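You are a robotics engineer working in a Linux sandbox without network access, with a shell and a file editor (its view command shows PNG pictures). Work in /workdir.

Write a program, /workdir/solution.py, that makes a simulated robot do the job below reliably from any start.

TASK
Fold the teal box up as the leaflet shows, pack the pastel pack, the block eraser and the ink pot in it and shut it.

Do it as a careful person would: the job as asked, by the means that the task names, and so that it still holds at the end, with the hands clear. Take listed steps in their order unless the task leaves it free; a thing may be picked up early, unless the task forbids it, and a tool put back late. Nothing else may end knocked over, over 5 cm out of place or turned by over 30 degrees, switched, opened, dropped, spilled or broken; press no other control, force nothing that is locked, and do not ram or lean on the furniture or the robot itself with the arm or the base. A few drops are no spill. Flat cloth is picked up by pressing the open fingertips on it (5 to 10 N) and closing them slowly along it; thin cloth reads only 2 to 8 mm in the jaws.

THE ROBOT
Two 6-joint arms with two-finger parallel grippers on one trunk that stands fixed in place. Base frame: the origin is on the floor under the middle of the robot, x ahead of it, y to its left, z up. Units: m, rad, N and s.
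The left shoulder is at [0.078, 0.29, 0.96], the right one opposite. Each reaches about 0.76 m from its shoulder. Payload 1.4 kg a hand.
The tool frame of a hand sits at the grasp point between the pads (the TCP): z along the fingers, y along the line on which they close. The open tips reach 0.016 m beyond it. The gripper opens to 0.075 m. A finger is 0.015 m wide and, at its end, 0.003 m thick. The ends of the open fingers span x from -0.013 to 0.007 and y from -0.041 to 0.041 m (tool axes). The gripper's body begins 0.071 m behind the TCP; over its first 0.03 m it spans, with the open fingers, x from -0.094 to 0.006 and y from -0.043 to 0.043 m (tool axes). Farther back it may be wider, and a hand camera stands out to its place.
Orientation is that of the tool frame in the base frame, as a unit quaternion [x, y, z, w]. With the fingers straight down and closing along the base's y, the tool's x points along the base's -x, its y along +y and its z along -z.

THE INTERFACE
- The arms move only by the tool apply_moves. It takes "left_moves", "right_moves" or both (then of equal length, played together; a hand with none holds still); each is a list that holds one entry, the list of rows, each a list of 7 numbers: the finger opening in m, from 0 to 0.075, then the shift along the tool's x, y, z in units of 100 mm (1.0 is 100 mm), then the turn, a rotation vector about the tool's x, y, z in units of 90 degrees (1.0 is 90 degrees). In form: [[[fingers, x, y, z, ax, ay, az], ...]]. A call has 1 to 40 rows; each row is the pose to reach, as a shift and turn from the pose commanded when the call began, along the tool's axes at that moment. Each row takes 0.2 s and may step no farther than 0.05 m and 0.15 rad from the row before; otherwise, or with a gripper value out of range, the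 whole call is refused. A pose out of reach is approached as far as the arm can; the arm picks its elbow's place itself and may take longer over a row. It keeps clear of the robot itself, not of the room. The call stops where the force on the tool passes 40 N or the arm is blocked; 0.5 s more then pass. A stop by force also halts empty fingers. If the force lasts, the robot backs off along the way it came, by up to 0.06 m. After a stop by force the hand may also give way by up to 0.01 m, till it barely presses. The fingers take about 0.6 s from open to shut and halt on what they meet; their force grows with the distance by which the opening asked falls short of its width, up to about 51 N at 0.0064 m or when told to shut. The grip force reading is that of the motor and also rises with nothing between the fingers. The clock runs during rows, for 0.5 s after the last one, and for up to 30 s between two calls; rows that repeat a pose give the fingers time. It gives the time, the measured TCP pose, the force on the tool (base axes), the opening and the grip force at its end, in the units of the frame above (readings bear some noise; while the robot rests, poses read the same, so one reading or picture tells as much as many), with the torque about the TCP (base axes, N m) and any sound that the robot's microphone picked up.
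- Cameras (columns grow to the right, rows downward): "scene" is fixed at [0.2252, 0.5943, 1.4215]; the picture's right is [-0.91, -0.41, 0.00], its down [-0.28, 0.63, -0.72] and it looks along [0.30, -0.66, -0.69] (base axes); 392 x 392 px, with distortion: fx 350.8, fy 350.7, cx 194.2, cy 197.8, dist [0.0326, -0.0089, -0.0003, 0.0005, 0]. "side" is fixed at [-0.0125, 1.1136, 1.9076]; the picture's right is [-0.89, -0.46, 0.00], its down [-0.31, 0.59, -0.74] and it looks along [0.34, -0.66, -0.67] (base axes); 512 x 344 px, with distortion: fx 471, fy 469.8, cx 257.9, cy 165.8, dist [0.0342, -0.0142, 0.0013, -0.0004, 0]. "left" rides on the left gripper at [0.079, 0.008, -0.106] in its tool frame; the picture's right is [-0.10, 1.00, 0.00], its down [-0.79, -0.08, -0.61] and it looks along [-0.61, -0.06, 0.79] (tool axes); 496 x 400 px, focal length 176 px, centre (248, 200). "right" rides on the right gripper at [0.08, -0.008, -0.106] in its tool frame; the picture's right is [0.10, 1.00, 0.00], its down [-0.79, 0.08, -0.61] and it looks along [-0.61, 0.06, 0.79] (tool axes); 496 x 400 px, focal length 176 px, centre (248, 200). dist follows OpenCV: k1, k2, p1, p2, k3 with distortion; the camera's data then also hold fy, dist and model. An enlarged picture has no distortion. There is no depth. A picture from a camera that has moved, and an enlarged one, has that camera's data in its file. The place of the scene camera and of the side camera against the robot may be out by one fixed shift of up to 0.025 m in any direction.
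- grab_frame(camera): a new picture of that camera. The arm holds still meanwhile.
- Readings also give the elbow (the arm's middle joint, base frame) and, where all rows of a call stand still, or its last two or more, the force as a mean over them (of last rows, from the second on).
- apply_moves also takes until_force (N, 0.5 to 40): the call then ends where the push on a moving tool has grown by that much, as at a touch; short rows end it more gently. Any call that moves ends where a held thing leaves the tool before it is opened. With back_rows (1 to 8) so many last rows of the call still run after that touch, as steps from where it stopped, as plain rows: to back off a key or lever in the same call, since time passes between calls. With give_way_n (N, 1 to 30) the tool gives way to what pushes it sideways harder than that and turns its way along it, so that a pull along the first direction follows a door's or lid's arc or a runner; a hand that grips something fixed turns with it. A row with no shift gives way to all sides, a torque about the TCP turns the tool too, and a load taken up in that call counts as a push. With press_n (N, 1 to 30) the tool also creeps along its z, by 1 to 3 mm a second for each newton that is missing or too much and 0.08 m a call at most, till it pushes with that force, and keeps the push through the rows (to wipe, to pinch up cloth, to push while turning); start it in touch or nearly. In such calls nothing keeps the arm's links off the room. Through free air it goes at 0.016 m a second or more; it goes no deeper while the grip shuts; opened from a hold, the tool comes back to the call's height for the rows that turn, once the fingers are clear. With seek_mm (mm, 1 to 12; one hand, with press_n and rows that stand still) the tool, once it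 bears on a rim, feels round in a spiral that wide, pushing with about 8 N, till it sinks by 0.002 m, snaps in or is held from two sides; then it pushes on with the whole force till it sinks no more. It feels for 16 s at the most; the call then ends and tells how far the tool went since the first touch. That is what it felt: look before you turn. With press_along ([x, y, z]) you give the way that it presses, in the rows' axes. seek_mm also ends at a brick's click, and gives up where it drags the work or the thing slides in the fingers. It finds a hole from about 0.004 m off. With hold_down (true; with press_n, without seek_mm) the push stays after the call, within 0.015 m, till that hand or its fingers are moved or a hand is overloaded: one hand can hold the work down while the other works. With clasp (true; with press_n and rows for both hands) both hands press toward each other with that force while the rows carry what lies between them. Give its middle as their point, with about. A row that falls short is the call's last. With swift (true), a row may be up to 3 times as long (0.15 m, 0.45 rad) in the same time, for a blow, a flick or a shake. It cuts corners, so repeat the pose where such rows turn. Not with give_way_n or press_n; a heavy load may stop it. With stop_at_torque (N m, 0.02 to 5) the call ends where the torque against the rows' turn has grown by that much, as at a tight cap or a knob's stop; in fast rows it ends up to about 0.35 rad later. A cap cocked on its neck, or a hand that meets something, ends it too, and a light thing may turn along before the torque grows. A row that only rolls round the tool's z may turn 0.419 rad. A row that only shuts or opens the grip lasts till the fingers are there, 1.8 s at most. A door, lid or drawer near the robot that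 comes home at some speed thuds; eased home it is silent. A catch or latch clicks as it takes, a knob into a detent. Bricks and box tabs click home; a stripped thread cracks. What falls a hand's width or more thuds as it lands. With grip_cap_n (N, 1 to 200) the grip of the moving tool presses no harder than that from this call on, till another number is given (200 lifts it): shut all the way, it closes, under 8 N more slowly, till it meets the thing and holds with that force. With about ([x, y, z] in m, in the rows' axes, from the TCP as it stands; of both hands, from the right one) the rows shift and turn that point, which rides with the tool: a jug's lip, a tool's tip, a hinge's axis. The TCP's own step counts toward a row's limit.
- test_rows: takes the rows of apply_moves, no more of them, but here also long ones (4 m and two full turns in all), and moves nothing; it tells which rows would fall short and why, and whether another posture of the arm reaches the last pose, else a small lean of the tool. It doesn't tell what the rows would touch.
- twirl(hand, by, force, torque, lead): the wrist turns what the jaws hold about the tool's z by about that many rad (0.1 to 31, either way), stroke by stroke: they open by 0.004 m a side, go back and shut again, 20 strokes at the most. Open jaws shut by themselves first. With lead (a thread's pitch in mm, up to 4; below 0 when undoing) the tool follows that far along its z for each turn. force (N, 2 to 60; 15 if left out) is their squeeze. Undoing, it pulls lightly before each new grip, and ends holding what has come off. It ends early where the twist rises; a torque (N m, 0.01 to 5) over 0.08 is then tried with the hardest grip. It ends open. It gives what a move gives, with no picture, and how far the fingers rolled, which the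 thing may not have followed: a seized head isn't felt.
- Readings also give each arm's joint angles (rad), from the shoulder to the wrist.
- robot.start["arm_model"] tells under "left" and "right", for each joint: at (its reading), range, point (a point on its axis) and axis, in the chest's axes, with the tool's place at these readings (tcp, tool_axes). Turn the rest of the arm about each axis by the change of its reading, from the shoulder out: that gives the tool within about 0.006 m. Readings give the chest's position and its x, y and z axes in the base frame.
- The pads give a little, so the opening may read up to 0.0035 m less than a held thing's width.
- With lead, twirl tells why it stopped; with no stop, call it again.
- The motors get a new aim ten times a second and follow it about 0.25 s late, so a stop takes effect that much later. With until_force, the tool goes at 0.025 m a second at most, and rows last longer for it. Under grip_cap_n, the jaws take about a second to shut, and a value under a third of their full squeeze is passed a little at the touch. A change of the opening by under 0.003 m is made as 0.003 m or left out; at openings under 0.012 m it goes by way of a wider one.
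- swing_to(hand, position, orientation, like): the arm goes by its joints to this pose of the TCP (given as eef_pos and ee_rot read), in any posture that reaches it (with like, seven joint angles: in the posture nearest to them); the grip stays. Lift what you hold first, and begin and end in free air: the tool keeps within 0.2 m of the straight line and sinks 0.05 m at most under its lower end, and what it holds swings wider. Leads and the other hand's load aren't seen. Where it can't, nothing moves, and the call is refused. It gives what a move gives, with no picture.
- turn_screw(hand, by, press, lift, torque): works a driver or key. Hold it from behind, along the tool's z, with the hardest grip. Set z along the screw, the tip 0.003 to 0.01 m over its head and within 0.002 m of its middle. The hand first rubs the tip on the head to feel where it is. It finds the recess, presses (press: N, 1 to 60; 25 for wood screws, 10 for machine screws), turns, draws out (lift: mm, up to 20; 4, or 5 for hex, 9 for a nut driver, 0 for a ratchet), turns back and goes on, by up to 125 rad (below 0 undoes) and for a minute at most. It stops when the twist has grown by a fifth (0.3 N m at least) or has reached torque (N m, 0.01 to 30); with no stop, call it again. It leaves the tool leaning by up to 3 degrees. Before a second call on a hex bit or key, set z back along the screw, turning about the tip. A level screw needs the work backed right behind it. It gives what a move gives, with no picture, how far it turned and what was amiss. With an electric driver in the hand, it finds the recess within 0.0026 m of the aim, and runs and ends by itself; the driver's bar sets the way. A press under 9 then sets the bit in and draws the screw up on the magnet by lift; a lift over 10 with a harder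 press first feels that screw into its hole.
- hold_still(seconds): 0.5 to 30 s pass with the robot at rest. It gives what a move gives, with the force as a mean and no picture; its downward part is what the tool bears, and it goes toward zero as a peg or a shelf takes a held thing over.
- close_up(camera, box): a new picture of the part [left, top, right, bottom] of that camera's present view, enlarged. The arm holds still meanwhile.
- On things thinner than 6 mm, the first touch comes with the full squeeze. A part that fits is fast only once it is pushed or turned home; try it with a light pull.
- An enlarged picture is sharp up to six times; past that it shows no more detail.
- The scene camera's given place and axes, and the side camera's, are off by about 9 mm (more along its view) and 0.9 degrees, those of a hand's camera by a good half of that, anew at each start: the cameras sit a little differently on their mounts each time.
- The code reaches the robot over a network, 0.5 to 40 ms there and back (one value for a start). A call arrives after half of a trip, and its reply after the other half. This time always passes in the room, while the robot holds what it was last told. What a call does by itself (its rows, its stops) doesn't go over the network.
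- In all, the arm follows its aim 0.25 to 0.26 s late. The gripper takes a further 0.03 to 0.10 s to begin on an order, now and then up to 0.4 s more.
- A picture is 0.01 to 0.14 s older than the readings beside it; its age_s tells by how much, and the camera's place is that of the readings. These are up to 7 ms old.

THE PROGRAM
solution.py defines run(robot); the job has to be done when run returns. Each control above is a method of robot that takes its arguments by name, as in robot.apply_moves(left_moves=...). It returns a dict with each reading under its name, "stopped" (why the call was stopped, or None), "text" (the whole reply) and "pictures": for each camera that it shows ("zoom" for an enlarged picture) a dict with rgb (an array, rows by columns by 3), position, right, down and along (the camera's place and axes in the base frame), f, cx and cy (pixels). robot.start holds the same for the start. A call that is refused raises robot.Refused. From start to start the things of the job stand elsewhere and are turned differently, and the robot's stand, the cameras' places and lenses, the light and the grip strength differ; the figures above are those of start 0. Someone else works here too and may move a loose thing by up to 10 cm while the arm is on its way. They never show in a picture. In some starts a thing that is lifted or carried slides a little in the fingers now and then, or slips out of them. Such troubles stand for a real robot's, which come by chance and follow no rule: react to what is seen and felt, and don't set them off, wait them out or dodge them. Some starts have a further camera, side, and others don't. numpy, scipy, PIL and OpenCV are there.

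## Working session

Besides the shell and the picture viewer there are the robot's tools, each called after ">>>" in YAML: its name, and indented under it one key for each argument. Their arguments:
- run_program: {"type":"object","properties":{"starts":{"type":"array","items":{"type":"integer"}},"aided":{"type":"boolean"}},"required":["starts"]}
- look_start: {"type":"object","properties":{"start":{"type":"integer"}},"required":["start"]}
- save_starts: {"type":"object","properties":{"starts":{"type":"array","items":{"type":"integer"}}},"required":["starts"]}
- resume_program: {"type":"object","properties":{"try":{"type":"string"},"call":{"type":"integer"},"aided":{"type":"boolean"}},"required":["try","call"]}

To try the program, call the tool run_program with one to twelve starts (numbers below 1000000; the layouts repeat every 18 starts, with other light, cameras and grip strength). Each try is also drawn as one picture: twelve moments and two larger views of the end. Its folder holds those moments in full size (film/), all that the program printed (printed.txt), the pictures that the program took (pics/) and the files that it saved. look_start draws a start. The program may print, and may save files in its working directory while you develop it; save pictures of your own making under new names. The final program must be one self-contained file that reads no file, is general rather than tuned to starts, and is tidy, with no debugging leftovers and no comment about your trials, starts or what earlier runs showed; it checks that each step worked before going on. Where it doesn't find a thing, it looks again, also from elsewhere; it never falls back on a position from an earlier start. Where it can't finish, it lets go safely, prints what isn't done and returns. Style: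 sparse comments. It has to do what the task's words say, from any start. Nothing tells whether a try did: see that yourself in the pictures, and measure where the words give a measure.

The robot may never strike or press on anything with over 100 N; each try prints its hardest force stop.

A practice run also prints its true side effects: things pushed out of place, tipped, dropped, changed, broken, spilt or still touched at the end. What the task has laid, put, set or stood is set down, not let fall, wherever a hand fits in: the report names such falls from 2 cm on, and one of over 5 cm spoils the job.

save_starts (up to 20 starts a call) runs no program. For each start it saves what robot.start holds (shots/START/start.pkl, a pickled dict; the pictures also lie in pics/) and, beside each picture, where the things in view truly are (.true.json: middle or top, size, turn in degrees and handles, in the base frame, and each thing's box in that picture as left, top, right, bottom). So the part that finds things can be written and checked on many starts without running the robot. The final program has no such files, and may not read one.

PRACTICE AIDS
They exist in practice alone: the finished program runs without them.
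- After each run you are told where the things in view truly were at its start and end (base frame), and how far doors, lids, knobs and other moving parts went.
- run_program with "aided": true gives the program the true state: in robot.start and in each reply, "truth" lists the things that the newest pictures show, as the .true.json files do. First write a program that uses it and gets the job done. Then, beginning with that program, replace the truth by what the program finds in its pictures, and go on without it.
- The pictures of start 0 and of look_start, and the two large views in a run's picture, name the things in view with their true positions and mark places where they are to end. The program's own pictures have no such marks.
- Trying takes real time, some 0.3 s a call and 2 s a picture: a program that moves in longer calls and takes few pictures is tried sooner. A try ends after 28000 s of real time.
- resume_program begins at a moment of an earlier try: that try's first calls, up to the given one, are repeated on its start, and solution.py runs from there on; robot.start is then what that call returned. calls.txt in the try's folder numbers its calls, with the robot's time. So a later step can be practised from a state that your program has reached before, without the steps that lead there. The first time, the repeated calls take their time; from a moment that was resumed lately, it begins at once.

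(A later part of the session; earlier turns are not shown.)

```bash
cd /workdir && cat src/e_job.py
```

```text
# ---------------------------------------------------------------- the job

ROLL = ['front', 'top', 'inner']


def first(plans):
    for plan in plans:
        return plan
    raise Trouble('no hand reaches')


class Hinge:
    """Places round a crease, by angle from the flat panel and radius."""

    def __init__(self, pivot, axis, out):
        self.pivot, self.axis, self.out = pivot, axis, out

    def radial(self, angle):
        return turn(self.axis, angle) @ self.out

    def at(self, angle, radius):
        return self.pivot + radius * self.radial(angle)

    def polar(self, p):
        arm = p - self.pivot
        return wrap(bearing(arm @ self.out, arm @ self.radial(90)) - 90) + 90, norm(np.cross(arm, self.axis))


class Job(Cell):

    def begin(self):
        views = {hand: View(self.robot.start['pictures'][hand.name]) for hand in self.hands.values()}
        for hand, view in views.items():
            self.calibrate(hand, view)
        left, right = views
        if not self.search(left, views[left]):
            raise Trouble('the blank was not found')
        self.accept(self.fit(right, views[right]))
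        for hand in views:
            self.anchor(hand, hand.parked())

    def let_go(self):
        for hand in sorted(self.hands.values(), key=lambda hand: norm(hand.push)):
            if hand.adrift:
                self.anchor(hand, hand.q)
            if norm(hand.aim - hand.parked()) > 0.3:
                self.withdraw(hand, max(hand.opening, 0.012), 0.03)
                hand.park()

    def survey(self):
        """Finds the box anew from high above."""
        self.let_go()
        for s, x, y in (1, 0.3, 0.15), (-1, 0.32, -0.05), (1, 0.4, 0.2):
            hand = self.hands[s]
            hand.go(dict(q=hand.overhead(x, y), gap=0.075))
            found = self.search(hand, self.picture(hand.name))
            hand.park()
            if found:
                return
        raise Trouble('the box was not found')

    def achieve(self, what, done, step, tries=6):
        """Repeats a step until the box shows that it worked."""
        for _ in range(tries):
            if done():
                return
            try:
                step()
            except Trouble as trouble:
                say('!! %s: %s' % (what, trouble))  #D
                self.survey()
        if not done():
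            raise Trouble(what + ' failed')

    def angle(self, name):
        return self.angles.get(name, 0)

    @property
    def ahead(self):
        """1 where the lid points away from the robot, else -1."""
        return 1 if np.cos(self.state[3]) > 0 else -1

    def facing(self, pitch=0, yaw=0):
        """Fingers down and square to the box, then rolled by yaw and tipped away from the robot by pitch."""
        return turn(V, -pitch * self.ahead) @ turn(UP, yaw + 90 * (1 - self.ahead)) @ DOWN

    def hold(self, hand, spot, away, push, yaw=0):
        """Presses the box down at a spot with shut fingertips, leaning out of the other hand's way."""
        if norm(hand.push - push) < 1 and norm(hand.at - spot) < 0.015:
            return
        self.hands[-hand.side].park()
        hand.finger = 0
        options = (turn(np.cross(UP, away), 22) @ self.facing(pitch, yaw) for pitch in range(0, 50, 5))
        R = first(R for R in options if hand.reaches([(spot + 0.025 * UP, R), (spot, R)], margin=0.2))
        hand.go(*hand.route(spot + 0.025 * UP, R, 0))
        hand.settle(0.003)
        self.look(hand)
        hand.go(dict(p=spot, R=R, pace=0.012), dict(push=push * UP), dict(push=push))
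        say('hold', hand)  #D

    def pry(self, hand, hinge, thrust=11.5):
        """Bears on a flat panel's edge and lifts it by friction, a few degrees at a time."""
        (angle, edge), force = hinge.polar(hand.at), 3
        to = angle
        for _ in range(9):
            to, before, e = max(to, angle + 11), angle, hinge.radial(angle + 3)
            hand.go(dict(p=hinge.at(to, edge), push=force * np.cross(hinge.axis, e) - thrust * e, rows=3))
            angle, radius = hinge.polar(hand.at)
            say('pry %.0f: %.0f r%.0f F%.1f' % (to, angle, radius * 1e3, force), hand) if D.verbose else 0  #D
            if abs(radius - edge) > 0.005 or angle > 40:
                return
            force += 1.2 * (angle < before + 4)

    def sweep(self, hand, hinge, radius, course, force):
        """Leads a fingertip round a hinge through these angles, against a panel's face."""
        for to in course:
            for _ in range(4):
                bias, start = hand.catch_up(), hinge.polar(hand.goal[0])[0]
                hand.go(*(dict(p=hinge.at(a, radius), bias=bias, push=force * np.cross(hinge.axis, hinge.radial(a)))
                          for a in np.linspace(start, to, int(abs(to - start) / 4) + 2)[1:]))
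                if hinge.polar(hand.at)[0] > to - (2 if to == course[-1] else 7):
                    break

    def fold_up(self, s, part):
        """Lifts a flat side or wing by its edge; once it stands off the table, gets under it and bends it well over."""
        name, out = SIDES[s] + part, s * V
        worker, holder = self.hands[s * self.ahead], self.hands[-s * self.ahead]
        u, v, width, last = (0, 0.1015, 0.0435, 131) if part == 'side' else (0.162, 0.097, 0.0345, 158)
        hinge, now, radius = Hinge(vec(u, s * v, HALF), s * U, out), self.angle(name), width - 0.0105
        self.hold(holder, vec(u, -s * 0.045, 2 * HALF), -out, 5 * out - 22 * UP)
        worker.finger = worker.side
        places = [hinge.at(*place) for place in ((0, 0.06), (45, 0.085), (150, 0.035), (90, 0.06))]
        options = (turn(hinge.axis, -10 if now < 7 else -20) @ self.facing(pitch) for pitch in range(0, 50, 3))
        R = first(R for R in options if worker.reaches([(p, R) for p in places], 0.04, 0.2))
        log('lift', name, 'pitch %.0f' % np.degrees(np.arcsin(R[0, 2])))  #D
        if now < 7:
            edge = hinge.at(0, width) - HALF * UP
            worker.go(*worker.route(edge + 0.01 * out + 0.02 * UP, R, 0.04, worker.side))
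            worker.settle()
            self.look(worker)
            self.expect(name, 12, 0, 110)
            worker.go(dict(p=edge + 0.008 * out, R=R, pace=0.01), dict(push=-5 * UP, rows=2),
                      dict(p=edge - 0.004 * out, pace=0.004), dict(push=-5 * UP - 11.5 * out, rows=3),
                      dict(push=-11.5 * out))
            say('edge', worker) if D.verbose else 0  #D
            self.pry(worker, hinge)
            worker.go(dict(push=ZERO), dict(EASE, p=edge + 0.007 * out + 0.055 * UP, pace=0.01))
        else:
            start = max(0, now - 35)
            self.expect(name, 0.58 * last, 0, 115)
            worker.go(*worker.route(hinge.at(0, width + 0.016) + 0.04 * UP, R, 0.04, worker.side),
                      dict(p=hinge.at(start, width + 0.013), push=-2 * UP * (start == 0), pace=0.015),
                      dict(p=hinge.at(start, radius + 0.003), pace=0.006), dict(push=-2.5 * out))
            self.sweep(worker, hinge, radius, [a for a in (35, 75, 110, last - 6, last) if a > start + 15], 2.5)
            say('over', worker)  #D
            self.call('hold_still', seconds=12)
            worker.go(EASE, dict(p=hinge.at(70, 0.06), pace=0.01))
        self.look(holder)

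    def grasp(self, name, spot, along, flip, tilt, angles):
        """The pose of fingertips that reach along a panel to a spot on it, one on each face."""
        T = self.blank.frames({**self.angles, **angles})[name]
        y, z = flip * T[:3, 2], T[:3, :3] @ along
        return apply(T, spot), np.c_[np.cross(y, z), y, z] @ turn(V, tilt)

    def straddle(self, hand, pose, gap, depth=0.035):
        """Brings the open fingers over a panel's edge. pose() gives their place from the newest estimate."""
        hand.go(*hand.route(*backed(pose(), depth), gap))
        hand.settle()
        self.look(hand)
        hand.go(*trail([backed(pose(), depth), pose()], pace=0.012))
        hand.settle()

    def withdraw(self, hand, gap=0.025, depth=0.04):
        hand.go(dict(EASE, gap=gap, grip=None, rows=3), dict(p=backed(hand.goal, depth)[0], pace=0.015), grip_cap_n=200)

    def shift(self, s, x, y, yaw):
        """Takes the box by a raised side and slides it to a place in the base frame."""
        name, hand = SIDES[s] + 'side', self.hands[s * self.ahead]

        def pose(flip, tilt):
            return self.grasp(name, vec(0, s * 0.127, 0), -s * V, flip, tilt, {})

        def moved(p, R):
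            T = np.linalg.inv(self.box()) @ self.box(vec(x, y, self.state[2], np.radians(yaw)))
            return apply(T, p) + 0.002 * UP, T[:3, :3] @ R

        hand.finger = 0
        way = first((flip, tilt) for tilt in (0, -12, -24, -36) for flip in SIDES if hand.reaches(
            [backed(pose(flip, tilt)), pose(flip, tilt), moved(*pose(flip, tilt))], margin=0.15))
        self.hands[-hand.side].park()
        self.straddle(hand, lambda: pose(*way), 0.03)
        hand.go(dict(gap=0.003, grip=0, rows=3))
        p, R, _ = hand.place(hand.q, 0)
        hand.go(*trail([moved(p, R)], pace=0.015))
        hand.settle()
        T = self.box() @ frame(*hand.place(hand.q, 0)[1::-1]) @ np.linalg.inv(frame(R, p))
        self.state[[0, 1, 3]] = *T[:2, 3], np.radians(bearing(*T[:2, 0]))
        self.unsettle(0.005, 2)
        if self.angle('front') < 80:
            self.expect(name, self.angle(name), 60, 100)
        self.withdraw(hand)
        self.look(hand)

    def fold_ear(self, s, e):
        """One stroke: takes an ear loosely between the fingers and rolls it in."""
        side, name = SIDES[s] + 'side', SIDES[s] + ('front ear' if e < 0 else 'back ear')
        worker, now = self.hands[s * self.ahead], self.angle(name)
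        self.hold(self.hands[-s * self.ahead], vec(-0.01, -s * 0.045, 2 * HALF), -s * V, -20 * UP)
        worker.finger = 0

        def pose(angle, slope, flip, tilt):
            depth = 0.126 - 0.004 * (angle - now) / 150
            spot = vec(e * (0.09 if flip * s * e < 0 else 0.097), s * depth, 0)
            return self.grasp(name, spot, -s * V, flip, tilt, {side: slope, name: angle})

        def start(course, way):
            return pose(now, self.angles[side], *way[1:])[0], pose(course[0], *way)[1]

        def plans():
            for last, tilt in itertools.product((150, 125, 100, 75, 55), (0, -12, 12)):
                for lead, flip in itertools.product((0, 20, 40), SIDES):
                    course, way = np.linspace(now + lead, last, 7), (80, flip, tilt)
                    poses = [backed(start(course, way)), start(course, way)] + [pose(a, *way) for a in course]
                    if last > now * 1.8 + 15 and worker.reaches(poses, margin=0.14):
                        yield course, way

        course, way = first(plans())
        log('plan', name, ints(course[[0, -1]]), way)  #D
        self.straddle(worker, lambda: start(course, way), 0.036)
        self.expect(name, 0.57 * course[-1], 0, 120)
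        self.expect(side, 79, 60, 95)
        self.unsettle(0.003, 2)
        worker.go(*trail([pose(course[0], *way)], gap=0.0045, rows=5), *trail((pose(a, *way) for a in course[1:]), pace=0.008))
        say('rolled', worker)  #D
        self.call('hold_still', seconds=8 if course[-1] > 140 else 1)
        back = np.linspace(course[-1], max(course[0], self.angles[name]), 4)[1:]
        worker.go(*trail((pose(a, *way) for a in back), pace=0.01))
        self.withdraw(worker, 0.02)
        self.look(worker)

    def rock(self, e):
        """Breaks the front (-1) or back (1) crease: tips the box by a side so that the table bends it."""
        name, hinge = 'front' if e < 0 else 'back', vec(e * 0.064, 0, 0)

        def pose(s, tilt, angle=0, slide=0):
            p, R = self.grasp(SIDES[s] + 'side', vec(-0.012, s * 0.121, 0), -s * V, -s, tilt, {})
            tip = turn(V, e * angle)
            return hinge + tip @ (p - hinge) + (slide * U + 0.003 * UP) * angle / 60, tip @ R

        def plans():
            leans = (8, 0) if e < 0 else (-30, -36)
            for last, slide, s, tilt in itertools.product((62, 54, 46), (0, 0.03, 0.06, 0.09), SIDES, leans):
                hand, course = self.hands[s], np.linspace(0, last, 6)
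                hand.finger = 0
                if hand.reaches([backed(pose(s, tilt))] + [pose(s, tilt, a, -e * slide) for a in course], margin=0.14):
                    yield hand, (s, tilt), course, -e * slide

        hand, way, course, slide = first(plans())
        log('plan rock', way, course[-1], slide)  #D
        self.hands[-hand.side].park()
        self.straddle(hand, lambda: pose(*way), 0.03)
        hand.go(dict(gap=0.003, grip=0, rows=3))
        stops = trail((pose(*way, a, slide) for a in course), pace=0.01)
        self.expect(name, 0.45 * course[-1], 0, 60)
        self.unsettle(0.005, 2)
        hand.go(*stops[1:])
        say('rocked', hand)  #D
        self.call('hold_still', seconds=5)
        hand.go(*stops[-2::-1])
        self.withdraw(hand)
        self.look(hand)

    def clamp(self):
        """Holds the box by its right side, which then stands upright as a stop for the front wall."""
        hand, push = self.hands[-1], 2.5 * V - 15 * UP

        def pose(tilt):
            return self.grasp('right side', vec(0.012, -0.121, 0), V, 1, tilt, {'right side': 90})

        if norm(hand.push - push) > 1:
            hand.finger = 0
            tilt = first(t for t in (0, -10, -20) if hand.reaches([backed(pose(t)), pose(t)], margin=0.14))
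            self.hands[1].park()
            self.straddle(hand, lambda: pose(tilt), 0.045)
            hand.go(dict(gap=0.003, grip=0, rows=4), dict(push=push))
            self.angles['right side'], self.leeway['right side'] = 90, 6
            self.unsettle(0.003, 1)
            say('clamp', hand)  #D

    def shove(self, hand, points, force, slack=0.004, **more):
        """Leads the working point along a path against a force, and leans harder while it trails."""
        path = np.array([hand.goal[0], *points])
        ways = np.diff(path, axis=0) / (norm(np.diff(path, axis=0))[:, None] + 1e-9)
        bias = hand.catch_up(gain=0.5)
        hand.go(*(dict(p=p, push=force * way, bias=bias, pace=0.008, **more) for p, way in zip(points, ways)))
        for _ in range(3):
            say('  shove', hand) if D.verbose else 0  #D
            if (path[-1] - hand.at) @ ways[-1] < slack:
                return True
            if norm(path[-1] - hand.at) > 0.022:
                raise Trouble('the hand is held back')
            hand.go(dict(bias=hand.catch_up(), push=hand.push + ways[-1]))
        return (path[-1] - hand.at) @ ways[-1] < 2 * slack

    def rim(self, **angles):
        """Where a finger bears on the inner wall's outer face."""
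        return apply(self.blank.frames({**self.angles, **angles})['inner'], vec(-0.146, 0.06, -HALF))

    def push_front(self, finger, gap):
        """Gets one finger of the left hand before the slanting front wall and pushes it upright."""
        hand, R, blade = self.hands[1], self.facing(0, -90), 0.004 * (finger > 0)
        self.clamp()
        out = turn(V, max(0, sum(map(self.angle, ROLL)) - 90)) @ -U
        hand.go(*hand.route(self.rim() + 0.018 * out + 0.03 * UP, R, gap, finger))
        hand.settle()
        self.look(hand)
        path = [self.rim(front=a) + blade * out for a in np.linspace(self.angle('front'), 90, 6)]
        self.expect('front', 50, 0, 95)
        hand.go(dict(p=path[0] + 0.016 * out, R=R, pace=0.012), dict(p=path[0] + 0.006 * out, pace=0.006))
        self.shove(hand, path[1:], 2.5, R=turn(U, -16 * (finger > 0)) @ R, gap=0.07 if out[2] > 0.5 else gap)
        return hand

    def raise_front(self):
        hand = self.push_front(-1, 0.06)
        self.call('hold_still', seconds=4)
        hand.go(dict(EASE, p=self.rim(front=55), pace=0.01), dict(p=self.rim(front=55) + 0.03 * UP, pace=0.01))
        self.look(hand)

    def roll_front(self):
        """Rolls the inner wall over the ears with the far finger and pinches it shut, low down so that it slides."""
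        hand, done = self.push_front(1, 0), self.angle('top') + self.angle('inner')
        self.expect('top', 50, 0, 60)
        self.expect('inner', 55, 0, 68)
        for top, inner, force, gap in ((15, 10, 6, 0), (45, 8, 5, 0.04), (80, 8, 4, 0.065), (90, 22, 8, 0.06),
                                       (90, 45, 7, 0.036)):
            if top + inner > min(done, 130):
                self.shove(hand, [self.rim(front=90, top=top, inner=inner) - 0.003 * U], force, gap=gap)
                say('roll %d %d' % (top, inner), hand) if D.verbose else 0  #D
        if hand.at[2] > 0.034:
            raise Trouble('the inner wall does not go down')
        hand.go(dict(EASE, p=vec(-0.041, 0.06, 0.012), gap=0.028, pace=0.004, push=-2 * UP))
        for _ in range(3):
            say('low', hand)  #D
            hand.go(dict(EASE, p=vec(-0.047, 0.06, 0.007), gap=0.02, grip=None, pace=0.004),
                    dict(p=vec(-0.056, 0.06, 0.008), gap=0.0094, grip=0, rows=4), dict(rows=4))
            say('pinch', hand)  #D
            if hand.opening < 0.0115:
                break
        self.lock_front(hand, self.hands[-1])

    def lock_front(self, hand, other):
        """One hand keeps the fold shut, the other presses its tabs into the floor."""
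        spot, clicks = vec(-0.061, -0.07, 0.048), self.clicks
        hand.go(dict(push=-3 * UP, rows=4), grip_cap_n=8)
        self.withdraw(other, 0.02, 0.045)
        other.go(dict(p=spot + 0.02 * UP, R=turn(U, 18) @ self.facing(), gap=0, pace=0.02))
        other.settle(0.002)
        other.go(dict(p=spot, pace=0.005), dict(push=-20 * UP), dict(rows=3))
        say('press', other, hand)  #D
        for _ in range(3):
            hand.go(dict(gap=0.014, grip=None, rows=4), dict(gap=0.0094, grip=0, rows=5), grip_cap_n=200)
            say('again', other, hand)  #D
            if self.clicks >= clicks + 2:
                break
        hand.finger = 0
        other.go(EASE, dict(p=spot + 0.03 * UP))
        other.park()
        self.unsettle(0.004, 2)
        self.withdraw(hand, 0.07, 0.09)
        if self.clicks > clicks:
            self.locked()
        self.expect('front', self.angle('front'), 35, 93)
        self.look(hand)
        if self.angle('front') > 83:
            self.locked()

    def locked(self):
        for name in ROLL + [n + part for n in SIDES.values() for part in ('side', 'front ear')]:
            self.angles[name] = 89.3
            self.leeway.pop(name, None)
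            self.unsure.pop(name, None)

    def fold_front(self):
        if self.angle('front') < 20:
            self.rock(-1)
        elif sum(map(self.angle, ROLL)) < 42:
            self.raise_front()
        else:
            self.roll_front()

    def pin_down(self):
        self.hold(self.hands[-1], vec(-0.034, -0.058, 2 * HALF), -V, -20 * UP, 90)

    def raise_back(self):
        """Lifts the lid by its left wing, held so lightly that it turns between the fingers."""
        hand, course = self.hands[1], np.linspace(self.angle('back'), 94, 8)

        def pose(angle, pitch):
            T = self.blank.frames({**self.angles, 'back': angle, 'left wing': 90})['left wing']
            return apply(T, vec(0.165, 0.113, 0)), self.facing(pitch)

        def poses(start, end):
            return [pose(*step) for step in zip(course, np.linspace(start, end, 8))]

        self.pin_down()
        hand.finger = 0
        way = first(way for way in itertools.product((5, 15, 25), (56, 50, 44))
                    if hand.reaches([backed(poses(*way)[0])] + poses(*way), margin=0.14))
        log('plan back', way)  #D
        self.straddle(hand, lambda: poses(*way)[0], 0.036)
        hand.go(dict(gap=0.003, grip=0, rows=6), grip_cap_n=10)
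        self.expect('back', 45, 0, 65)
        self.expect('left wing', 92, 75, 110)
        self.unsettle(0.005, 2)
        stops = trail(poses(*way), pace=0.012)
        hand.go(*(dict(stop, push=2 * turn(V, -angle) @ UP) for stop, angle in zip(stops[1:], course[1:])))
        say('raised', hand)  #D
        self.call('hold_still', seconds=12)
        hand.go(*(dict(stop, push=ZERO) for stop, angle in zip(stops[::-1], course[::-1]) if angle > 50))
        self.withdraw(hand, 0.036)
        self.look(hand)

    def fold_flap(self):
        """Takes the flap between the fingers and rolls it in while the lid sinks and the box slides back."""
        hand, now = self.hands[1], self.angle('flap')

        def pose(tilt, back, lid, flap, slide=0):
            depth = 0.233 + 0.006 * np.clip((flap - 90) / 60, 0, 1)
            p, R = self.grasp('flap', vec(depth, 0.015, 0), -U, -1, tilt, dict(back=back, lid=lid, flap=flap))
            return p + slide * U, R

        def start(tilt, lead):
            back, lid = self.angle('back'), self.angle('lid')
            return pose(tilt, back, lid, self.angle('flap'))[0], pose(tilt, back, lid, now + lead)[1]

        def course(lead, last, slide):
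            return np.linspace((self.angle('back'), self.angle('lid'), now + lead, 0), (12, 0, last, slide), 8)

        def plans():
            for lead, last, tilt in itertools.product(range(0, 60, 4), (153, 147), (-12, -25)):
                poses = [backed(start(tilt, lead)), start(tilt, lead)]
                if hand.reaches(poses, margin=0.12):
                    for slide in 0, 0.03, 0.06:
                        if hand.reaches(poses + [pose(tilt, *a) for a in course(lead, last, slide)], margin=0.12):
                            yield tilt, lead, last, slide

        hand.finger = 0
        tilt, lead, last, slide = first(plans())
        log('plan flap', tilt, lead, last, slide)  #D
        self.hands[-1].park()
        self.straddle(hand, lambda: start(tilt, lead), 0.065)
        poses = [pose(tilt, *a) for a in course(lead, last, slide)]
        self.expect('back', 30, 0, 70)
        self.expect('lid', 8, 0, 40)
        self.expect('flap', 0.57 * last, 0, 110)
        say('straddled', hand)  #D
        hand.go(dict(gap=0.004, rows=8, push=-2 * UP))
        say('forked', hand)  #D
        for part in poses[:3], poses[3:6], poses[6:]:
            hand.go(*trail(part, pace=0.01))
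            say('rolled', hand)  #D
        self.call('hold_still', seconds=12)
        hand.go(*trail((pose(tilt, *a, slide) for a in np.linspace((12, 0, last), (30, 0, 0.57 * last), 4)), pace=0.012))
        self.withdraw(hand, 0.03, 0.06)
        self.state[:3] = apply(self.box(), slide * U)
        self.unsettle(0.015, 3)
        self.look(hand)

    def lid_pose(self, back, lid, least=0):
        """The shut fingers' edge on the lid's corner, so aslant that it keeps the box down; at last their tip on the lid."""
        T = self.blank.frames({'back': back, 'lid': lid})['lid']
        pitch = np.interp(back + lid, (50, 90, 130, 142, 159, 180), (least, 36, 48, 48, 25, 10))
        R = turn(V, -pitch) @ turn(U, -np.interp(lid, (15, 40), (25, 38))) @ self.facing()
        down = R[:, 2] / norm(R[::2, 2])
        down = down if back + lid < 90 + pitch else down[1] * V - T[:3, 0]
        return apply(T, vec(0.2265, 0.013, -HALF)) + 0.028 * down - 0.006 * R[:, 0], R

    def lower_lid(self):
        """The left hand pulls the lid over until the flap hangs above the front wall; the right one stops the box."""
        hand, helper = self.hands[1], self.hands[-1]
        R, stop = turn(V, -27) @ turn(U, 38) @ self.facing(0, 90), vec(-0.071, -0.028, 0.033)

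        def way(least):
            lid = self.angle('lid')
            poses = [self.lid_pose(back, lid, least) for back in np.linspace(self.angle('back'), 90 - lid, 8)]
            behind = poses[0][0] + 0.012 * U, poses[0][1]
            return [backed(behind, 0.05), behind] + poses

        hand.finger = 0
        hand.park()
        helper.go(*helper.route(stop + vec(-0.008, 0, 0.03), R, 0))
        least = first(p for p in range(0, 30, 3) if hand.reaches(way(p), 0, 0.1))
        hand.go(*hand.route(*way(least)[0], 0))
        hand.settle()
        self.look(helper)
        helper.go(dict(p=stop - 0.006 * U, R=R, pace=0.01), dict(p=stop))
        helper.settle(0.002)
        stops = trail(way(least), pace=0.008)
        self.expect('back', 90, 25, 92)
        self.expect('lid', 69, 0, 92)
        hand.go(stops[1], dict(stops[2], pace=0.004, push=-U), *stops[3:])
        for lid in 12, 24, 36:
            p, R = self.lid_pose(90, lid)
            self.shove(hand, [p], 2, R=R)
            say('lid %d' % lid, hand, helper)  #D
        hand.go(*trail((self.lid_pose(90, lid) for lid in (48, 58, 65, 69)), pace=0.006, bias=np.zeros(6), push=-1.5 * UP))
        for _ in range(3):
            say('69', hand, helper)  #D
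            high = (hand.at - self.lid_pose(90, 69)[0]) @ turn(V, 21)[:, 2]
            if abs(high) < 0.002:
                break
            hand.go(dict(p=hand.goal[0] - high * UP))

    def cage(self, lid, pitch, gap, lift=0):
        """A stop for the right hand: its far finger on the lid, the near one before the flap."""
        R = turn(V, -pitch) @ turn(U, 33) @ self.facing(0, 90)
        spot = apply(self.blank.frames({'back': 90, 'lid': lid})['lid'], vec(0.205, -0.055, -HALF))
        return dict(p=spot - 0.006 * R[:, 0] + lift * UP, R=R, gap=gap, pace=0.005)

    def tuck_flap(self):
        """The right hand takes the lid over and squeezes the flap in, against the left one behind the box."""
        hand, prop = self.hands[-1], self.hands[1]
        hand.finger, behind = -1, vec(0.0715, -0.04, 0.028)
        p = hand.goal[0]
        hand.go(dict(p=p - 0.01 * U), dict(p=p + vec(-0.012, -0.01, 0.06), pace=0.012), dict(self.cage(69, 20, 0.05, 0.012), pace=0.01))
        hand.settle(0.002)
        say('over', hand)  #D
        hand.go(dict(self.cage(69, 20, 0.05), push=-1.2 * UP))
        p = prop.goal[0]
        prop.go(dict(EASE, p=p + 0.025 * UP, pace=0.008), dict(p=behind + vec(0.012, 0, 0.06), R=turn(U, -35) @ self.facing()),
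                dict(p=behind + 0.012 * U, pace=0.015), dict(p=behind, pace=0.004))
        prop.settle(0.002)
        hand.go(dict(bias=hand.catch_up()))
        say('caged', hand, prop)  #D
        hand.go(dict(self.cage(69, 20, 0.036), rows=3))
        self.play({hand: [dict(self.cage(69, 36, 0.025), push=3 * U - 1.5 * UP, rows=6)], prop: [dict(push=-3 * U)]})
        for _ in range(3):
            say('tucked', hand, prop)  #D
            if (hand.goal[0] - hand.at + prop.at - prop.goal[0])[0] < 0.002:
                break
            self.play({hand: [dict(push=hand.push + U)], prop: [dict(push=prop.push - U)]})
        hand.go(dict(self.cage(79, 40, 0.024), push=hand.push - 1.5 * UP, pace=0.004))
        say('in', hand, prop)  #D
        self.play({hand: [dict(self.cage(80, 20, 0.048), push=-3 * UP, rows=5)], prop: [dict(EASE, p=behind + 0.008 * U)]})
        say('open', hand, prop)  #D
        hand.go(self.cage(90, 20, 0.048))
        for force in 4, 8, 14:
            hand.go(dict(push=-force * UP, rows=3))
            say('press %d' % force, hand)  #D
        hand.go(dict(EASE, rows=3), dict(p=hand.goal[0] + 0.05 * UP, pace=0.005))
        say('off', hand)  #D

    def fold_sides(self):
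        for s, n in SIDES.items():
            self.achieve(f'folding up the {n}side', lambda: self.angle(n + 'side') > 72, lambda: self.fold_up(s, 'side'), 8)

    def fold_ears(self):
        for s, (e, ear) in itertools.product((-1, 1), ((1, 'back ear'), (-1, 'front ear'))):
            name = SIDES[s] + ear
            self.achieve(f'folding in the {name}', lambda: self.angle(name) > 76, lambda: self.fold_ear(s, e))


    def fold_wings(self):
        for s, n in SIDES.items():
            self.achieve(f'folding in the {n}wing', lambda: self.angle(n + 'wing') > 84, lambda: self.fold_up(s, 'wing'), 8)
```

```bash
cd /workdir && cat src/a_math.py src/b_model.py
```

```text
"""Folds the teal mailer box, packs three things in it and shuts it.

Most places are given in the box's frame: origin under the middle of its floor,
U toward the lid, V to the left, UP upward. Lengths are in m, angles in degrees.
"""
import itertools
import re

import cv2
import numpy as np
from scipy.ndimage import map_coordinates
from scipy.spatial.transform import Rotation

U, V, UP = np.eye(3)
ZERO = np.zeros(3)
DOWN = np.diag([-1.0, 1.0, -1.0])


class Trouble(Exception):
    """A step can't go on as planned."""


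def vec(*values):
    return np.array(values, float)


def norm(x):
    return np.linalg.norm(x, axis=-1)


def turn(axis, degrees):
    (x, y, z), t = axis, np.radians(degrees)
    k = np.array([[0, -z, y], [z, 0, -x], [-y, x, 0]])
    return np.eye(3) + np.sin(t) * k + (1 - np.cos(t)) * k @ k


def rotvec(R):
    return Rotation.from_matrix(R).as_rotvec()


def slerp(A, B, t):
    return A @ Rotation.from_rotvec(rotvec(A.T @ B) * t).as_matrix()


def frame(R, p):
    T = np.eye(4)
    T[:3, :3], T[:3, 3] = R, p
    return T


def apply(T, points):
    return points @ T[:3, :3].T + T[:3, 3]


def bearing(x, y):
    return np.degrees(np.arctan2(y, x))


def wrap(degrees, period=360):
    return (degrees + period / 2) % period - period / 2


# ---------------------------------------------------------------- the blank

HALF = 0.0015
SIDES = {1: 'left ', -1: 'right '}
SLOT = np.array([(-60, 37.5), (-55.3, 37.5), (-55.3, 74.5), (-60, 74.5)]) / 1e3


def cut_pattern():
    """Each panel's parent, hinge (point and axis) and outline on the flat blank, in mm."""
    panels = {}
    for name, parent, u0, v0, u1, v1 in [
            ('floor', None, -64, 101.5, 64, 101.5), ('front', 'floor', -64, 102.5, -107.3, 102.5),
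            ('top', 'front', -107.3, 98.5, -113.7, 98.5), ('inner', 'top', -113.7, 98, -153.8, 98),
            ('back', 'floor', 64, 101.5, 107.3, 101.5), ('lid', 'back', 107.3, 97, 225, 97),
            ('flap', 'lid', 225, 91, 257, 80.5)]:
        panels[name] = parent, (u0, 0), -np.sign(u0) * V, [(u0, v0), (u1, v1), (u1, -v1), (u0, -v0)]
    for s, n in SIDES.items():
        for name, parent, (u, v), axis, outline in [
                ('side', 'floor', (0, 101.5), s * U, [(-60.5, 101.5), (-60.5, 145), (60.5, 145), (60.5, 101.5)]),
                ('front ear', n + 'side', (-60.5, 124), V,
                 [(-60.5, 105), (-115, 105), (-115, 133), (-95, 143), (-60.5, 143)]),
                ('back ear', n + 'side', (60.5, 124), -V,
                 [(60.5, 105), (60.5, 143), (90, 143), (108.5, 133), (108.5, 105)]),
                ('tab', 'inner', (-153.8, 56), V, [(-153.8, 39), (-156.8, 41), (-156.8, 72), (-153.8, 74)]),
                ('wing', 'lid', (170, 97), s * U,
                 [(110.7, 97), (114, 105.5), (121, 114.3), (133, 123.7), (149, 131.5), (201, 131.5), (215, 97)])]:
            panels[n + name] = parent, (u, s * v), axis, [(a, s * b) for a, b in outline]
    return panels


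def inside(points, polygon):
    edge = np.roll(polygon, -1, 0) - polygon
    normal = np.c_[-edge[:, 1], edge[:, 0]]
    return (points @ normal.T >= (normal * polygon).sum(1)).all(-1)


def anticlockwise(polygon):
    (x, y), (nx, ny) = polygon.T, np.roll(polygon, -1, 0).T
    return polygon if (x * ny - y * nx).sum() > 0 else polygon[::-1]


class Blank:
    """The jointed model of the box and the edges of it that a camera sees."""

    def __init__(self):
        panels = cut_pattern()
        self.names = list(panels)
        self.parent = {k: p[0] for k, p in panels.items()}
        self.pivot = {k: vec(*p[1], 0) / 1e3 for k, p in panels.items()}
        self.axis = {k: p[2] for k, p in panels.items()}
        self.polygon = {k: anticlockwise(np.array(p[3]) / 1e3) for k, p in panels.items()}
        slots = [('floor', anticlockwise(SLOT * [1, s])[::-1]) for s in SIDES]
        samples = []
        for name, polygon in list(self.polygon.items()) + slots:
            joined = [self.polygon[k] for k in self.names if self.parent[k] == name or self.parent[name] == k]
            for a, b in zip(polygon, np.roll(polygon, -1, 0)):
                count, along = max(1, int(norm(b - a) / 0.004)), (b - a) / norm(b - a)
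                for p in a + np.outer((np.arange(count) + 0.5) / count, b - a):
                    crease = any(inside(p + 2e-4 * vec(along[1], -along[0]), other) for other in joined)
                    samples += [[*p, 0, *along, 0, self.names.index(name), face] for face in ([0] if crease else SIDES)]
        samples = np.array(samples)
        self.point, self.along = samples[:, :3], samples[:, 3:6]
        self.owner, self.face = samples[:, 6].astype(int), samples[:, 7]

    def frames(self, angles):
        out = {'floor': frame(np.eye(3), HALF * UP)}
        for name in self.names[1:]:
            R, pivot = turn(self.axis[name], angles.get(name, 0)), self.pivot[name]
            out[name] = out[self.parent[name]] @ frame(R, pivot - R @ pivot)
        return out

    def stack(self, angles):
        return np.array(list(self.frames(angles).values()))

    def branch(self, names):
        """Which panels move with these hinges."""
        moved = set(names)
        for name in self.names:
            if self.parent[name] in moved:
                moved.add(name)
        return np.array([name in moved for name in self.names])

    def cloud(self, angles):
        T = self.stack(angles)[self.owner]
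        return np.einsum('nij,nj->ni', T[:, :3, :3], self.point) + T[:, :3, 3]

    def surface(self, angles):
        grid = np.array(list(itertools.product(np.arange(-0.15, 0.26, 0.0202), np.arange(-0.14, 0.145, 0.02), [0])))
        return np.vstack([apply(T, grid[inside(grid[:, :2], self.polygon[k])]) for k, T in self.frames(angles).items()])

    def depth(self, frames, rays, skip):
        depth = np.full(len(rays), np.inf)
        for i, (T, polygon) in enumerate(zip(frames, self.polygon.values())):
            R, t = T[:3, :3], T[:3, 3]
            normal = R[:, 2] * -np.sign(R[:, 2] @ t)
            k = (t @ normal + HALF) / np.minimum(rays @ normal, -1e-9)
            hit = inside((rays * k[:, None] - t) @ R[:, :2], polygon) & (k > 0) & (skip != i)
            depth[hit] = np.minimum(depth[hit], k[hit])
        return depth

    def outline(self, T, angles, focal):
        """Where teal ends in a view: panel, place on it, place before the camera, outward direction."""
        frames = T @ self.stack(angles)
        R = frames[self.owner, :3, :3]
        P = np.einsum('nij,nj->ni', R, self.point) + frames[self.owner, :3, 3]
        along, normal = np.einsum('nij,nj->ni', R, self.along), R[:, :, 2]
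        out, distance = np.cross(along, normal), norm(P)
        ray, pixel = P / distance[:, None], distance[:, None] / focal
        facing, cut = -(normal * ray).sum(1), self.face != 0
        own = np.where(cut, facing * self.face, abs(facing)) > 0.08
        bare = cut & (-(out * ray).sum(1) * 2 * HALF > 0.7 * pixel[:, 0])
        normal = normal * self.face[:, None]
        across = np.cross(along, ray)
        across *= (np.sign((across * np.where(bare[:, None], -normal, out)).sum(1)) / (norm(across) + 1e-9))[:, None]
        shift = HALF * np.where(cut[:, None], normal, across)
        P = P + shift
        inner, outer = ((self.depth(frames, P + k * pixel * across, self.owner) - 1) * distance for k in (-1.5, 2))
        bare &= outer > 0.002
        keep = np.where(own, (inner > -0.001) & (bare | np.isinf(outer)), bare & (inner > 0.002) & np.isfinite(inner))
        keep &= P[:, 2] > 0.02
        for F in frames:
            if abs(F[:3, 2] @ F[:3, 3]) < 0.012:
                keep &= bare & np.isfinite(self.depth(frames, P - 4 * pixel * across, -1)) | (
                    abs((P - F[:3, 3]) @ F[:3, 2]) > 0.004)
        local = self.point[keep] + np.einsum('nji,nj->ni', R[keep], shift[keep])
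        return self.owner[keep], local, P[keep], across[keep]


class View:
    """A picture with its lens."""

    def __init__(self, picture):
        self.rgb, self.focal = picture['rgb'], picture['f']
        self.centre = vec(picture['cx'], picture['cy']) - 0.5
        self.scale = vec(self.focal, picture.get('fy', self.focal))
        self.bend = picture.get('dist', [0, 0])
        axes = np.array([picture['right'], picture['down'], picture['along']]).T
        self.pose = frame(Rotation.from_matrix(axes).as_matrix(), picture['position'])
        self.smooth = cv2.GaussianBlur(self.rgb.astype('f4'), (0, 0), 0.6)
        self.grey = self.smooth.mean(2)
        self.tint = self.smooth[..., 1:].mean(2) - self.smooth[..., 0]
        self.teal = self.tint / (self.grey + 20)
        card = self.teal > 0.3
        level, hue = np.median([self.grey[card], self.teal[card]], 1) if card.sum() > 50 else (100, 0.5)
        self.teal += 0.5 * (0.5 - hue)
        dull = ((abs(self.teal) < 0.17) | (self.grey < 0.36 * level) & (self.teal < 0.3)).astype('u1')
        self.blocked = cv2.dilate(cv2.morphologyEx(dull, cv2.MORPH_OPEN, np.ones((5, 5))), np.ones((5, 5))) > 0

    def pixel(self, P):
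        x = P[..., :2] / np.maximum(P[..., 2:], 1e-3)
        r2 = np.minimum((x * x).sum(-1, keepdims=True), 1)
        return x * (1 + self.bend[0] * r2 + self.bend[1] * r2 * r2) * self.scale + self.centre

    def edges(self, P, across, reach):
        """Seeks the nearest end of teal across each point, within reach pixels."""
        at = self.pixel(P)
        way = self.pixel(P + 1e-4 * across) - at
        way /= norm(way)[:, None] + 1e-12
        size = np.array(self.teal.shape[::-1])
        col, row = np.clip(np.round(at).astype(int), 0, size - 1).T
        usable = (at > 3).all(1) & (at < size - 4).all(1) & ~self.blocked[row, col]
        steps = np.arange(-reach - 2, reach + 2.1, 0.5)
        lines = (at[:, None] + steps[None, :, None] * way[:, None]).transpose(2, 0, 1)[::-1]
        teal, tint = (map_coordinates(a, lines, order=1, mode='nearest') for a in (self.teal, self.tint))
        drop = tint[:, 3:-5] - tint[:, 5:-3]
        good = (teal[:, :-8] > 0.25) & (teal[:, 1:-7] - teal[:, 7:-1] > 0.25)
        good &= map_coordinates(self.blocked, lines[:, :, 4:-4], order=0, mode='nearest') == 0
        good[:, 1:-1] &= (drop[:, 1:-1] >= drop[:, :-2]) & (drop[:, 1:-1] > drop[:, 2:])
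        good[:, [0, -1]] = False
        i, j = np.arange(len(at)), np.argmin(np.where(good, abs(steps[4:-4]), 1e3), 1).clip(1, drop.shape[1] - 2)
        a, b, c = drop[i, j - 1], drop[i, j], drop[i, j + 1]
        off = steps[4:-4][j] + 0.25 * np.clip((c - a) / np.maximum(2 * b - a - c, 1e-6), -1, 1)
        return at, way, off, usable, usable & good[i, j]

    def fingertip(self, guess, reach=22, zoom=4):
        grey = cv2.GaussianBlur(self.rgb.astype('f4').max(2), (0, 0), 0.5)
        patch = cv2.getRectSubPix(grey, (2 * reach, 2 * reach), tuple(map(float, guess)))
        patch = cv2.resize(patch, None, fx=zoom, fy=zoom, interpolation=cv2.INTER_CUBIC)
        band = reach * zoom // 2
        dark, light = np.percentile(patch[-band:], 12), np.median(patch[:band])
        count, label = cv2.connectedComponents((patch < dark + min(0.5 * (light - dark), 45)).astype('u1'))
        rooted = np.bincount(label[-1], minlength=count)
        rooted[0] = 0
        rows, cols = np.nonzero(label == rooted.argmax())
        if light < 1.35 * dark + 10 or rooted.max() == 0 or rows.min() < 2:
            return None
        end = rows < rows.min() + 0.16 * band
        return guess + vec(cols[end].mean() + 0.5, rows.min()) / zoom - reach
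```

```bash
cd /workdir && cat src/c_arm.py
```

```text
# ---------------------------------------------------------------- the arms

JOINTS = [0, 1, 3, 4, 5, 6]
STIFFNESS = vec(80, 80, 80, 10, 10, 10)
FRICTION = vec(3.5, 20, 11, 14, 12, 10) / 1e3
JOLT = vec(8, 12, 18, 25, 25, 20) / 1e3
TIP = 0.016
HULL = np.array([p for box in (([-0.094, 0.006], [-0.05, 0.05], [-0.071, -0.11]), ([-0.08, -0.008], [-0.036, 0.036], [-0.16, -0.22]),
                               ([0.06, 0.1], [-0.022, 0.022], [-0.09, -0.13])) for p in itertools.product(*box)])
BALLS = np.array([(x, y, -90, 30) for x in (-70, -20) for y in (-28, 28)] + [
    (-45, 0, -185, 42), (-45, 0, -50, 25), (-15, 0, -45, 22), (-10, 0, -10, 16), (35, 0, -120, 18), (80, 0, -108, 26)]) / 1e3
EASE = dict(push=ZERO, twist=ZERO, bias=np.zeros(6))


def backed(pose, depth=0.035):
    p, R = pose
    return p - depth * R[:, 2], R


def trail(poses, **options):
    return [dict(p=p, R=R, **options) for p, R in poses]


class Chain:
    """One arm's kinematics."""

    def __init__(self, model, chest):
        self.rest, self.limits, self.point, self.axis = (
            np.array(model[key])[JOINTS] for key in ('at', 'range', 'point', 'axis'))
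        self.point += chest
        self.axis /= norm(self.axis)[:, None]
        self.tcp = np.array(model['tcp']) + chest
        self.tool = Rotation.from_matrix(np.array(model['tool_axes']).T).as_matrix()

    def joints(self, q):
        """The TCP's place and axes, and each joint's."""
        R, t, points, axes = np.eye(3), ZERO, [], []
        for point, axis, angle in zip(self.point, self.axis, np.degrees(q - self.rest)):
            points.append(R @ point + t)
            axes.append(R @ axis)
            R = R @ turn(axis, angle)
            t = points[-1] - R @ point
        return R @ self.tcp + t, R @ self.tool, np.array(points), np.array(axes)

    def forward(self, q):
        """The TCP's place, axes and Jacobian."""
        p, R, points, axes = self.joints(q)
        return p, R, np.c_[np.cross(axes, p - points), axes].T

    def balls(self, q):
        """Centres and radii of balls that cover the forearm and the hand."""
        p, R, points, axes = self.joints(q)
        motor = points[4] + 0.045 * axes[4] * np.sign(axes[4] @ (points[4] - points[3]))
        arm = np.r_[np.linspace(points[2], points[3], 6), points[4:], [motor]]
        return np.r_[arm, p + BALLS[:, :3] @ R.T], np.r_[np.full(len(arm), 0.042), BALLS[:, 3]]

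    def inverse(self, p, R, q, margin):
        weight = vec(1, 1, 1, 0.2, 0.2, 0.2)
        for _ in range(25):
            at, axes, J = self.forward(q)
            miss = np.r_[p - at, rotvec(R @ axes.T)] * weight
            if norm(miss) < 2e-5:
                break
            J = J * weight[:, None]
            step = J.T @ np.linalg.solve(J @ J.T + 1e-4 * np.eye(6), miss)
            q, before = np.clip(q + step * min(1, 0.6 / abs(step).max()), *(self.limits + [margin, -margin]).T), q
            if abs(q - before).max() < 1e-5:
                break
        return q if norm(miss) < 1e-3 else None


class Hand:
    """One arm. Its soft joints are led by the load and the friction they have to overcome."""

    def __init__(self, cell, name, start):
        self.cell, self.name, self.side = cell, name, 1 if name == 'left' else -1
        self.chain = Chain(start['arm_model'][name], np.array(start['chest position']))
        self.read(start)
        self.finger, self.gap, self.grip, self.adrift = 0, self.opening, None, True
        self.resume()
        self.mount = np.linalg.inv(self.sent) @ View(start['pictures'][name]).pose
        self.looked_from = np.zeros(9)

    def read(self, reply):
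        R = Rotation.from_quat(reply[self.name + '_ee_rot']).as_matrix()
        self.tool = frame(R, reply[self.name + '_eef_pos'])
        self.q = np.array(reply[self.name + '_joint angles'])[JOINTS]
        exact = self.chain.inverse(self.tool[:3, 3], R, self.q, -0.1)
        self.q = self.q if exact is None else exact
        self.opening = reply[self.name + '_opening']

    def resume(self):
        """Starts afresh from where the hand is."""
        self.sent, self.told, self.aim = self.tool, self.q, self.q
        self.way, self.bias, self.push, self.twist = np.zeros(6), np.zeros(6), ZERO, ZERO

    def point(self, gap):
        """The working point: between the fingertips, or the inner face of one."""
        return vec(0, self.finger * gap / 2, TIP)

    def place(self, q, gap):
        p, R, J = self.chain.forward(q + self.cell.offset(self))
        T = np.linalg.inv(self.cell.box())
        lever = R @ self.point(gap)
        J = np.r_[T[:3, :3] @ (J[:3] + np.cross(J[3:].T, lever).T), T[:3, :3] @ J[3:]]
        return apply(T, p + lever), T[:3, :3] @ R, J

    @property
    def at(self):
        return self.place(self.q, self.opening)[0]

    @property
    def goal(self):
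        return self.place(self.aim, self.gap)[:2]

    def solve(self, p, R, gap=0, near=None, margin=0.04):
        box, offset = self.cell.box(), self.cell.offset(self)
        p, R = apply(box, p - R @ self.point(gap)), box[:3, :3] @ R
        if near is None:
            near = self.chain.rest.copy()
            near[5] = 0
            here, axes, J = self.chain.forward(near)
            shoulder = self.chain.point[0]
            swing = bearing(*(p - shoulder)[:2]) - bearing(*(here - shoulder)[:2])
            near[0] += np.radians(swing) * J[5, 0]
            near[5] = np.radians(wrap(bearing(*R[:2, 1]) - bearing(*axes[:2, 1]) - swing)) * J[5, 5]
        q = self.chain.inverse(p, R, near + offset, margin)
        return None if q is None else q - offset

    def lead(self, q, gap, bias, push, twist):
        load = self.place(q, gap)[2].T @ np.r_[push, twist] / STIFFNESS
        return np.clip(q + self.way * FRICTION + bias + load, *(self.chain.limits + [0.02, -0.02]).T)

    def rows_for(self, stop):
        p, R = self.goal
        to, axes = self.place(stop['q'], self.gap)[:2] if 'q' in stop else (stop.get('p', p), stop.get('R', R))
        return int(np.ceil(max(stop.get('rows', 1), norm(to - p) / stop.get('pace', 0.04),
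                               norm(rotvec(R.T @ axes)) / 0.135, abs(stop.get('gap', self.gap) - self.gap) / 0.026,
                               norm(stop.get('push', self.push) - self.push) / 4)))

    def expand(self, stop, count):
        """Joint commands that lead to a stop: p and R or q, gap, grip, push and twist."""
        (p, R), first, commands = self.goal, self.aim, []
        self.grip = stop.get('grip', self.grip)
        for t in np.arange(1, count + 1) / count:
            gap, *load = (old + t * (stop.get(key, old) - old) for key, old in (
                ('gap', self.gap), ('bias', self.bias), ('push', self.push), ('twist', self.twist)))
            if 'q' in stop:
                q = first + t * (stop['q'] - first)
            else:
                q = self.solve(p + t * (stop.get('p', p) - p), slerp(R, stop.get('R', R), t), gap, self.aim)
            if q is None:
                raise Trouble(f'the {self.name} hand does not reach')
            self.way, self.aim = np.clip(self.way + (q - self.aim) / 0.003, -1, 1), q
            commands.append(np.r_[self.lead(q, gap, *load), gap if self.grip is None else self.grip])
        self.gap, (self.bias, self.push, self.twist) = gap, load
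        return commands

    def strides(self, commands):
        """How many rows each command needs."""
        poses = [self.chain.forward(c[:6]) for c in [self.told] + commands]
        return [int(max(norm(b[0] - a[0]) / 0.048, norm(rotvec(a[1].T @ b[1])) / 0.144)) + 1
                for a, b in zip(poses, poses[1:])]

    def rows(self, commands):
        back, rows = np.linalg.inv(self.sent), []
        for command in commands:
            p, R, _ = self.chain.forward(command[:6])
            self.sent, self.told = frame(R, p), command[:6]
            T = back @ self.sent
            rows.append([float(np.clip(command[6], 0, 0.075)), *(T[:3, 3] * 10).tolist(),
                         *(rotvec(T[:3, :3]) * 2 / np.pi).tolist()])
        return [rows]

    def go(self, *stops, **options):
        return self.cell.play({self: stops}, **options)

    def reaches(self, poses, gap=0, margin=0.1):
        """Whether the hand can come down to the first pose and go on through the others."""
        q = None
        for i, (p, R) in enumerate(poses):
            q = self.solve(p, R, gap, q, margin)
            if q is None or not self.clear(q) or i == 0 and self.above(p, R, gap, q, margin)[1] is None:
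                return False
        return True

    def hull(self, q):
        p, R, _ = self.chain.forward(q + self.cell.offset(self))
        return p + HULL @ R.T

    def clear(self, q):
        """Whether the hand's body keeps off the table and the robot's trunk."""
        p, R, _ = self.chain.forward(q)
        x, _, z = (p + HULL @ R.T).T
        return (self.hull(q)[:, 2] > self.cell.state[2] + 0.015).all() and ((x > 0.18) | (z > 0.875)).all()

    def apart(self, q):
        """The room left between this arm, at these joint angles, and the other."""
        other = self.cell.hands[-self.side]
        (a, r), (b, s) = (hand.chain.balls(at + self.cell.offset(hand)) for hand, at in ((self, q), (other, other.aim)))
        return (norm(a[:, None] - b) - r[:, None] - s).min()

    def above(self, p, R, gap, near, margin=0.04):
        """The lowest way out of a pose that clears the box."""
        rise = max(0, self.cell.height() + 0.03 - p[2])
        home = apply(np.linalg.inv(self.cell.box()), self.chain.point[0]) - p
        for share in 0, 0.3, 0.6, 1:
            up = p + rise * (UP + share * home * [1, 1, 0] / norm(home[:2]))
            q = self.solve(up, R, gap, near, margin)
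            if q is not None:
                break
        return up, q

    def leave(self):
        """Stops that take the load off and lift the hand clear."""
        stops = [EASE] if norm(self.push) + norm(self.twist) + norm(self.bias) else []
        up, q = self.above(*self.goal, self.gap, self.aim, 0)
        return stops + [dict(p=up)] * int(q is None or norm(q - self.aim) > 0.005)

    def route(self, p, R, gap, finger=0):
        self.finger = finger
        q = self.solve(p, R, gap)
        q = None if q is None else self.above(p, R, gap, q)[1]
        if q is None:
            raise Trouble(f'the {self.name} hand does not reach')
        return self.leave() + [dict(q=q, gap=gap, grip=None), dict(p=p, R=R, pace=0.03)]

    def overhead(self, x, y):
        """The joint angles for a place high over the table, in the base frame."""
        back = np.linalg.inv(self.cell.box())
        return self.solve(apply(back, vec(x, y, 0.98)), back[:3, :3] @ DOWN)

    def parked(self):
        return self.overhead(0.28, self.side * 0.4)

    def park(self):
        if norm(self.aim - self.parked()) > 0.3:
            self.go(*self.leave(), dict(q=self.parked(), grip=None))

    def settle(self, within=0.003):
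        """Works the hand onto its goal in free air."""
        for _ in range(3):
            p, _, J = self.place(self.aim, self.opening)
            miss = self.aim - self.q
            log('  settle', self.name[0], '%.1f' % (norm(self.at - p) * 1e3), mm(miss), ints(self.way)) if D.verbose else 0  #D
            if norm(self.at - p) < within and abs(miss).max() < 0.04:
                return
            off = abs(miss) * np.maximum(norm(J[:3].T), 0.05) > within / 3
            self.bias = self.bias + 0.6 * miss * (off & (miss * self.way > 0))
            self.way = np.where(off, np.sign(miss), self.way)
            self.go(dict(q=self.aim))

    def catch_up(self, free=None, gain=0.8):
        """Leans harder on the joints that trail; along the direction free, the goal gives way instead."""
        if free is not None:
            p, R = self.goal
            q = self.solve(p + free * ((self.at - p) @ free), R, self.gap, self.aim)
            self.aim = self.aim if q is None else q
        return np.clip(self.bias + gain * (self.aim - self.q), -2.5 * JOLT, 2.5 * JOLT)

    def feel(self):
        """The push that the working point exerts, from how far the joints are held back."""
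        J = self.place(self.q, self.opening)[2]
        strain = (self.told - self.q - self.way * FRICTION) / JOLT
        return np.linalg.lstsq((J[:3] / STIFFNESS / JOLT).T, strain, rcond=None)[0]
```

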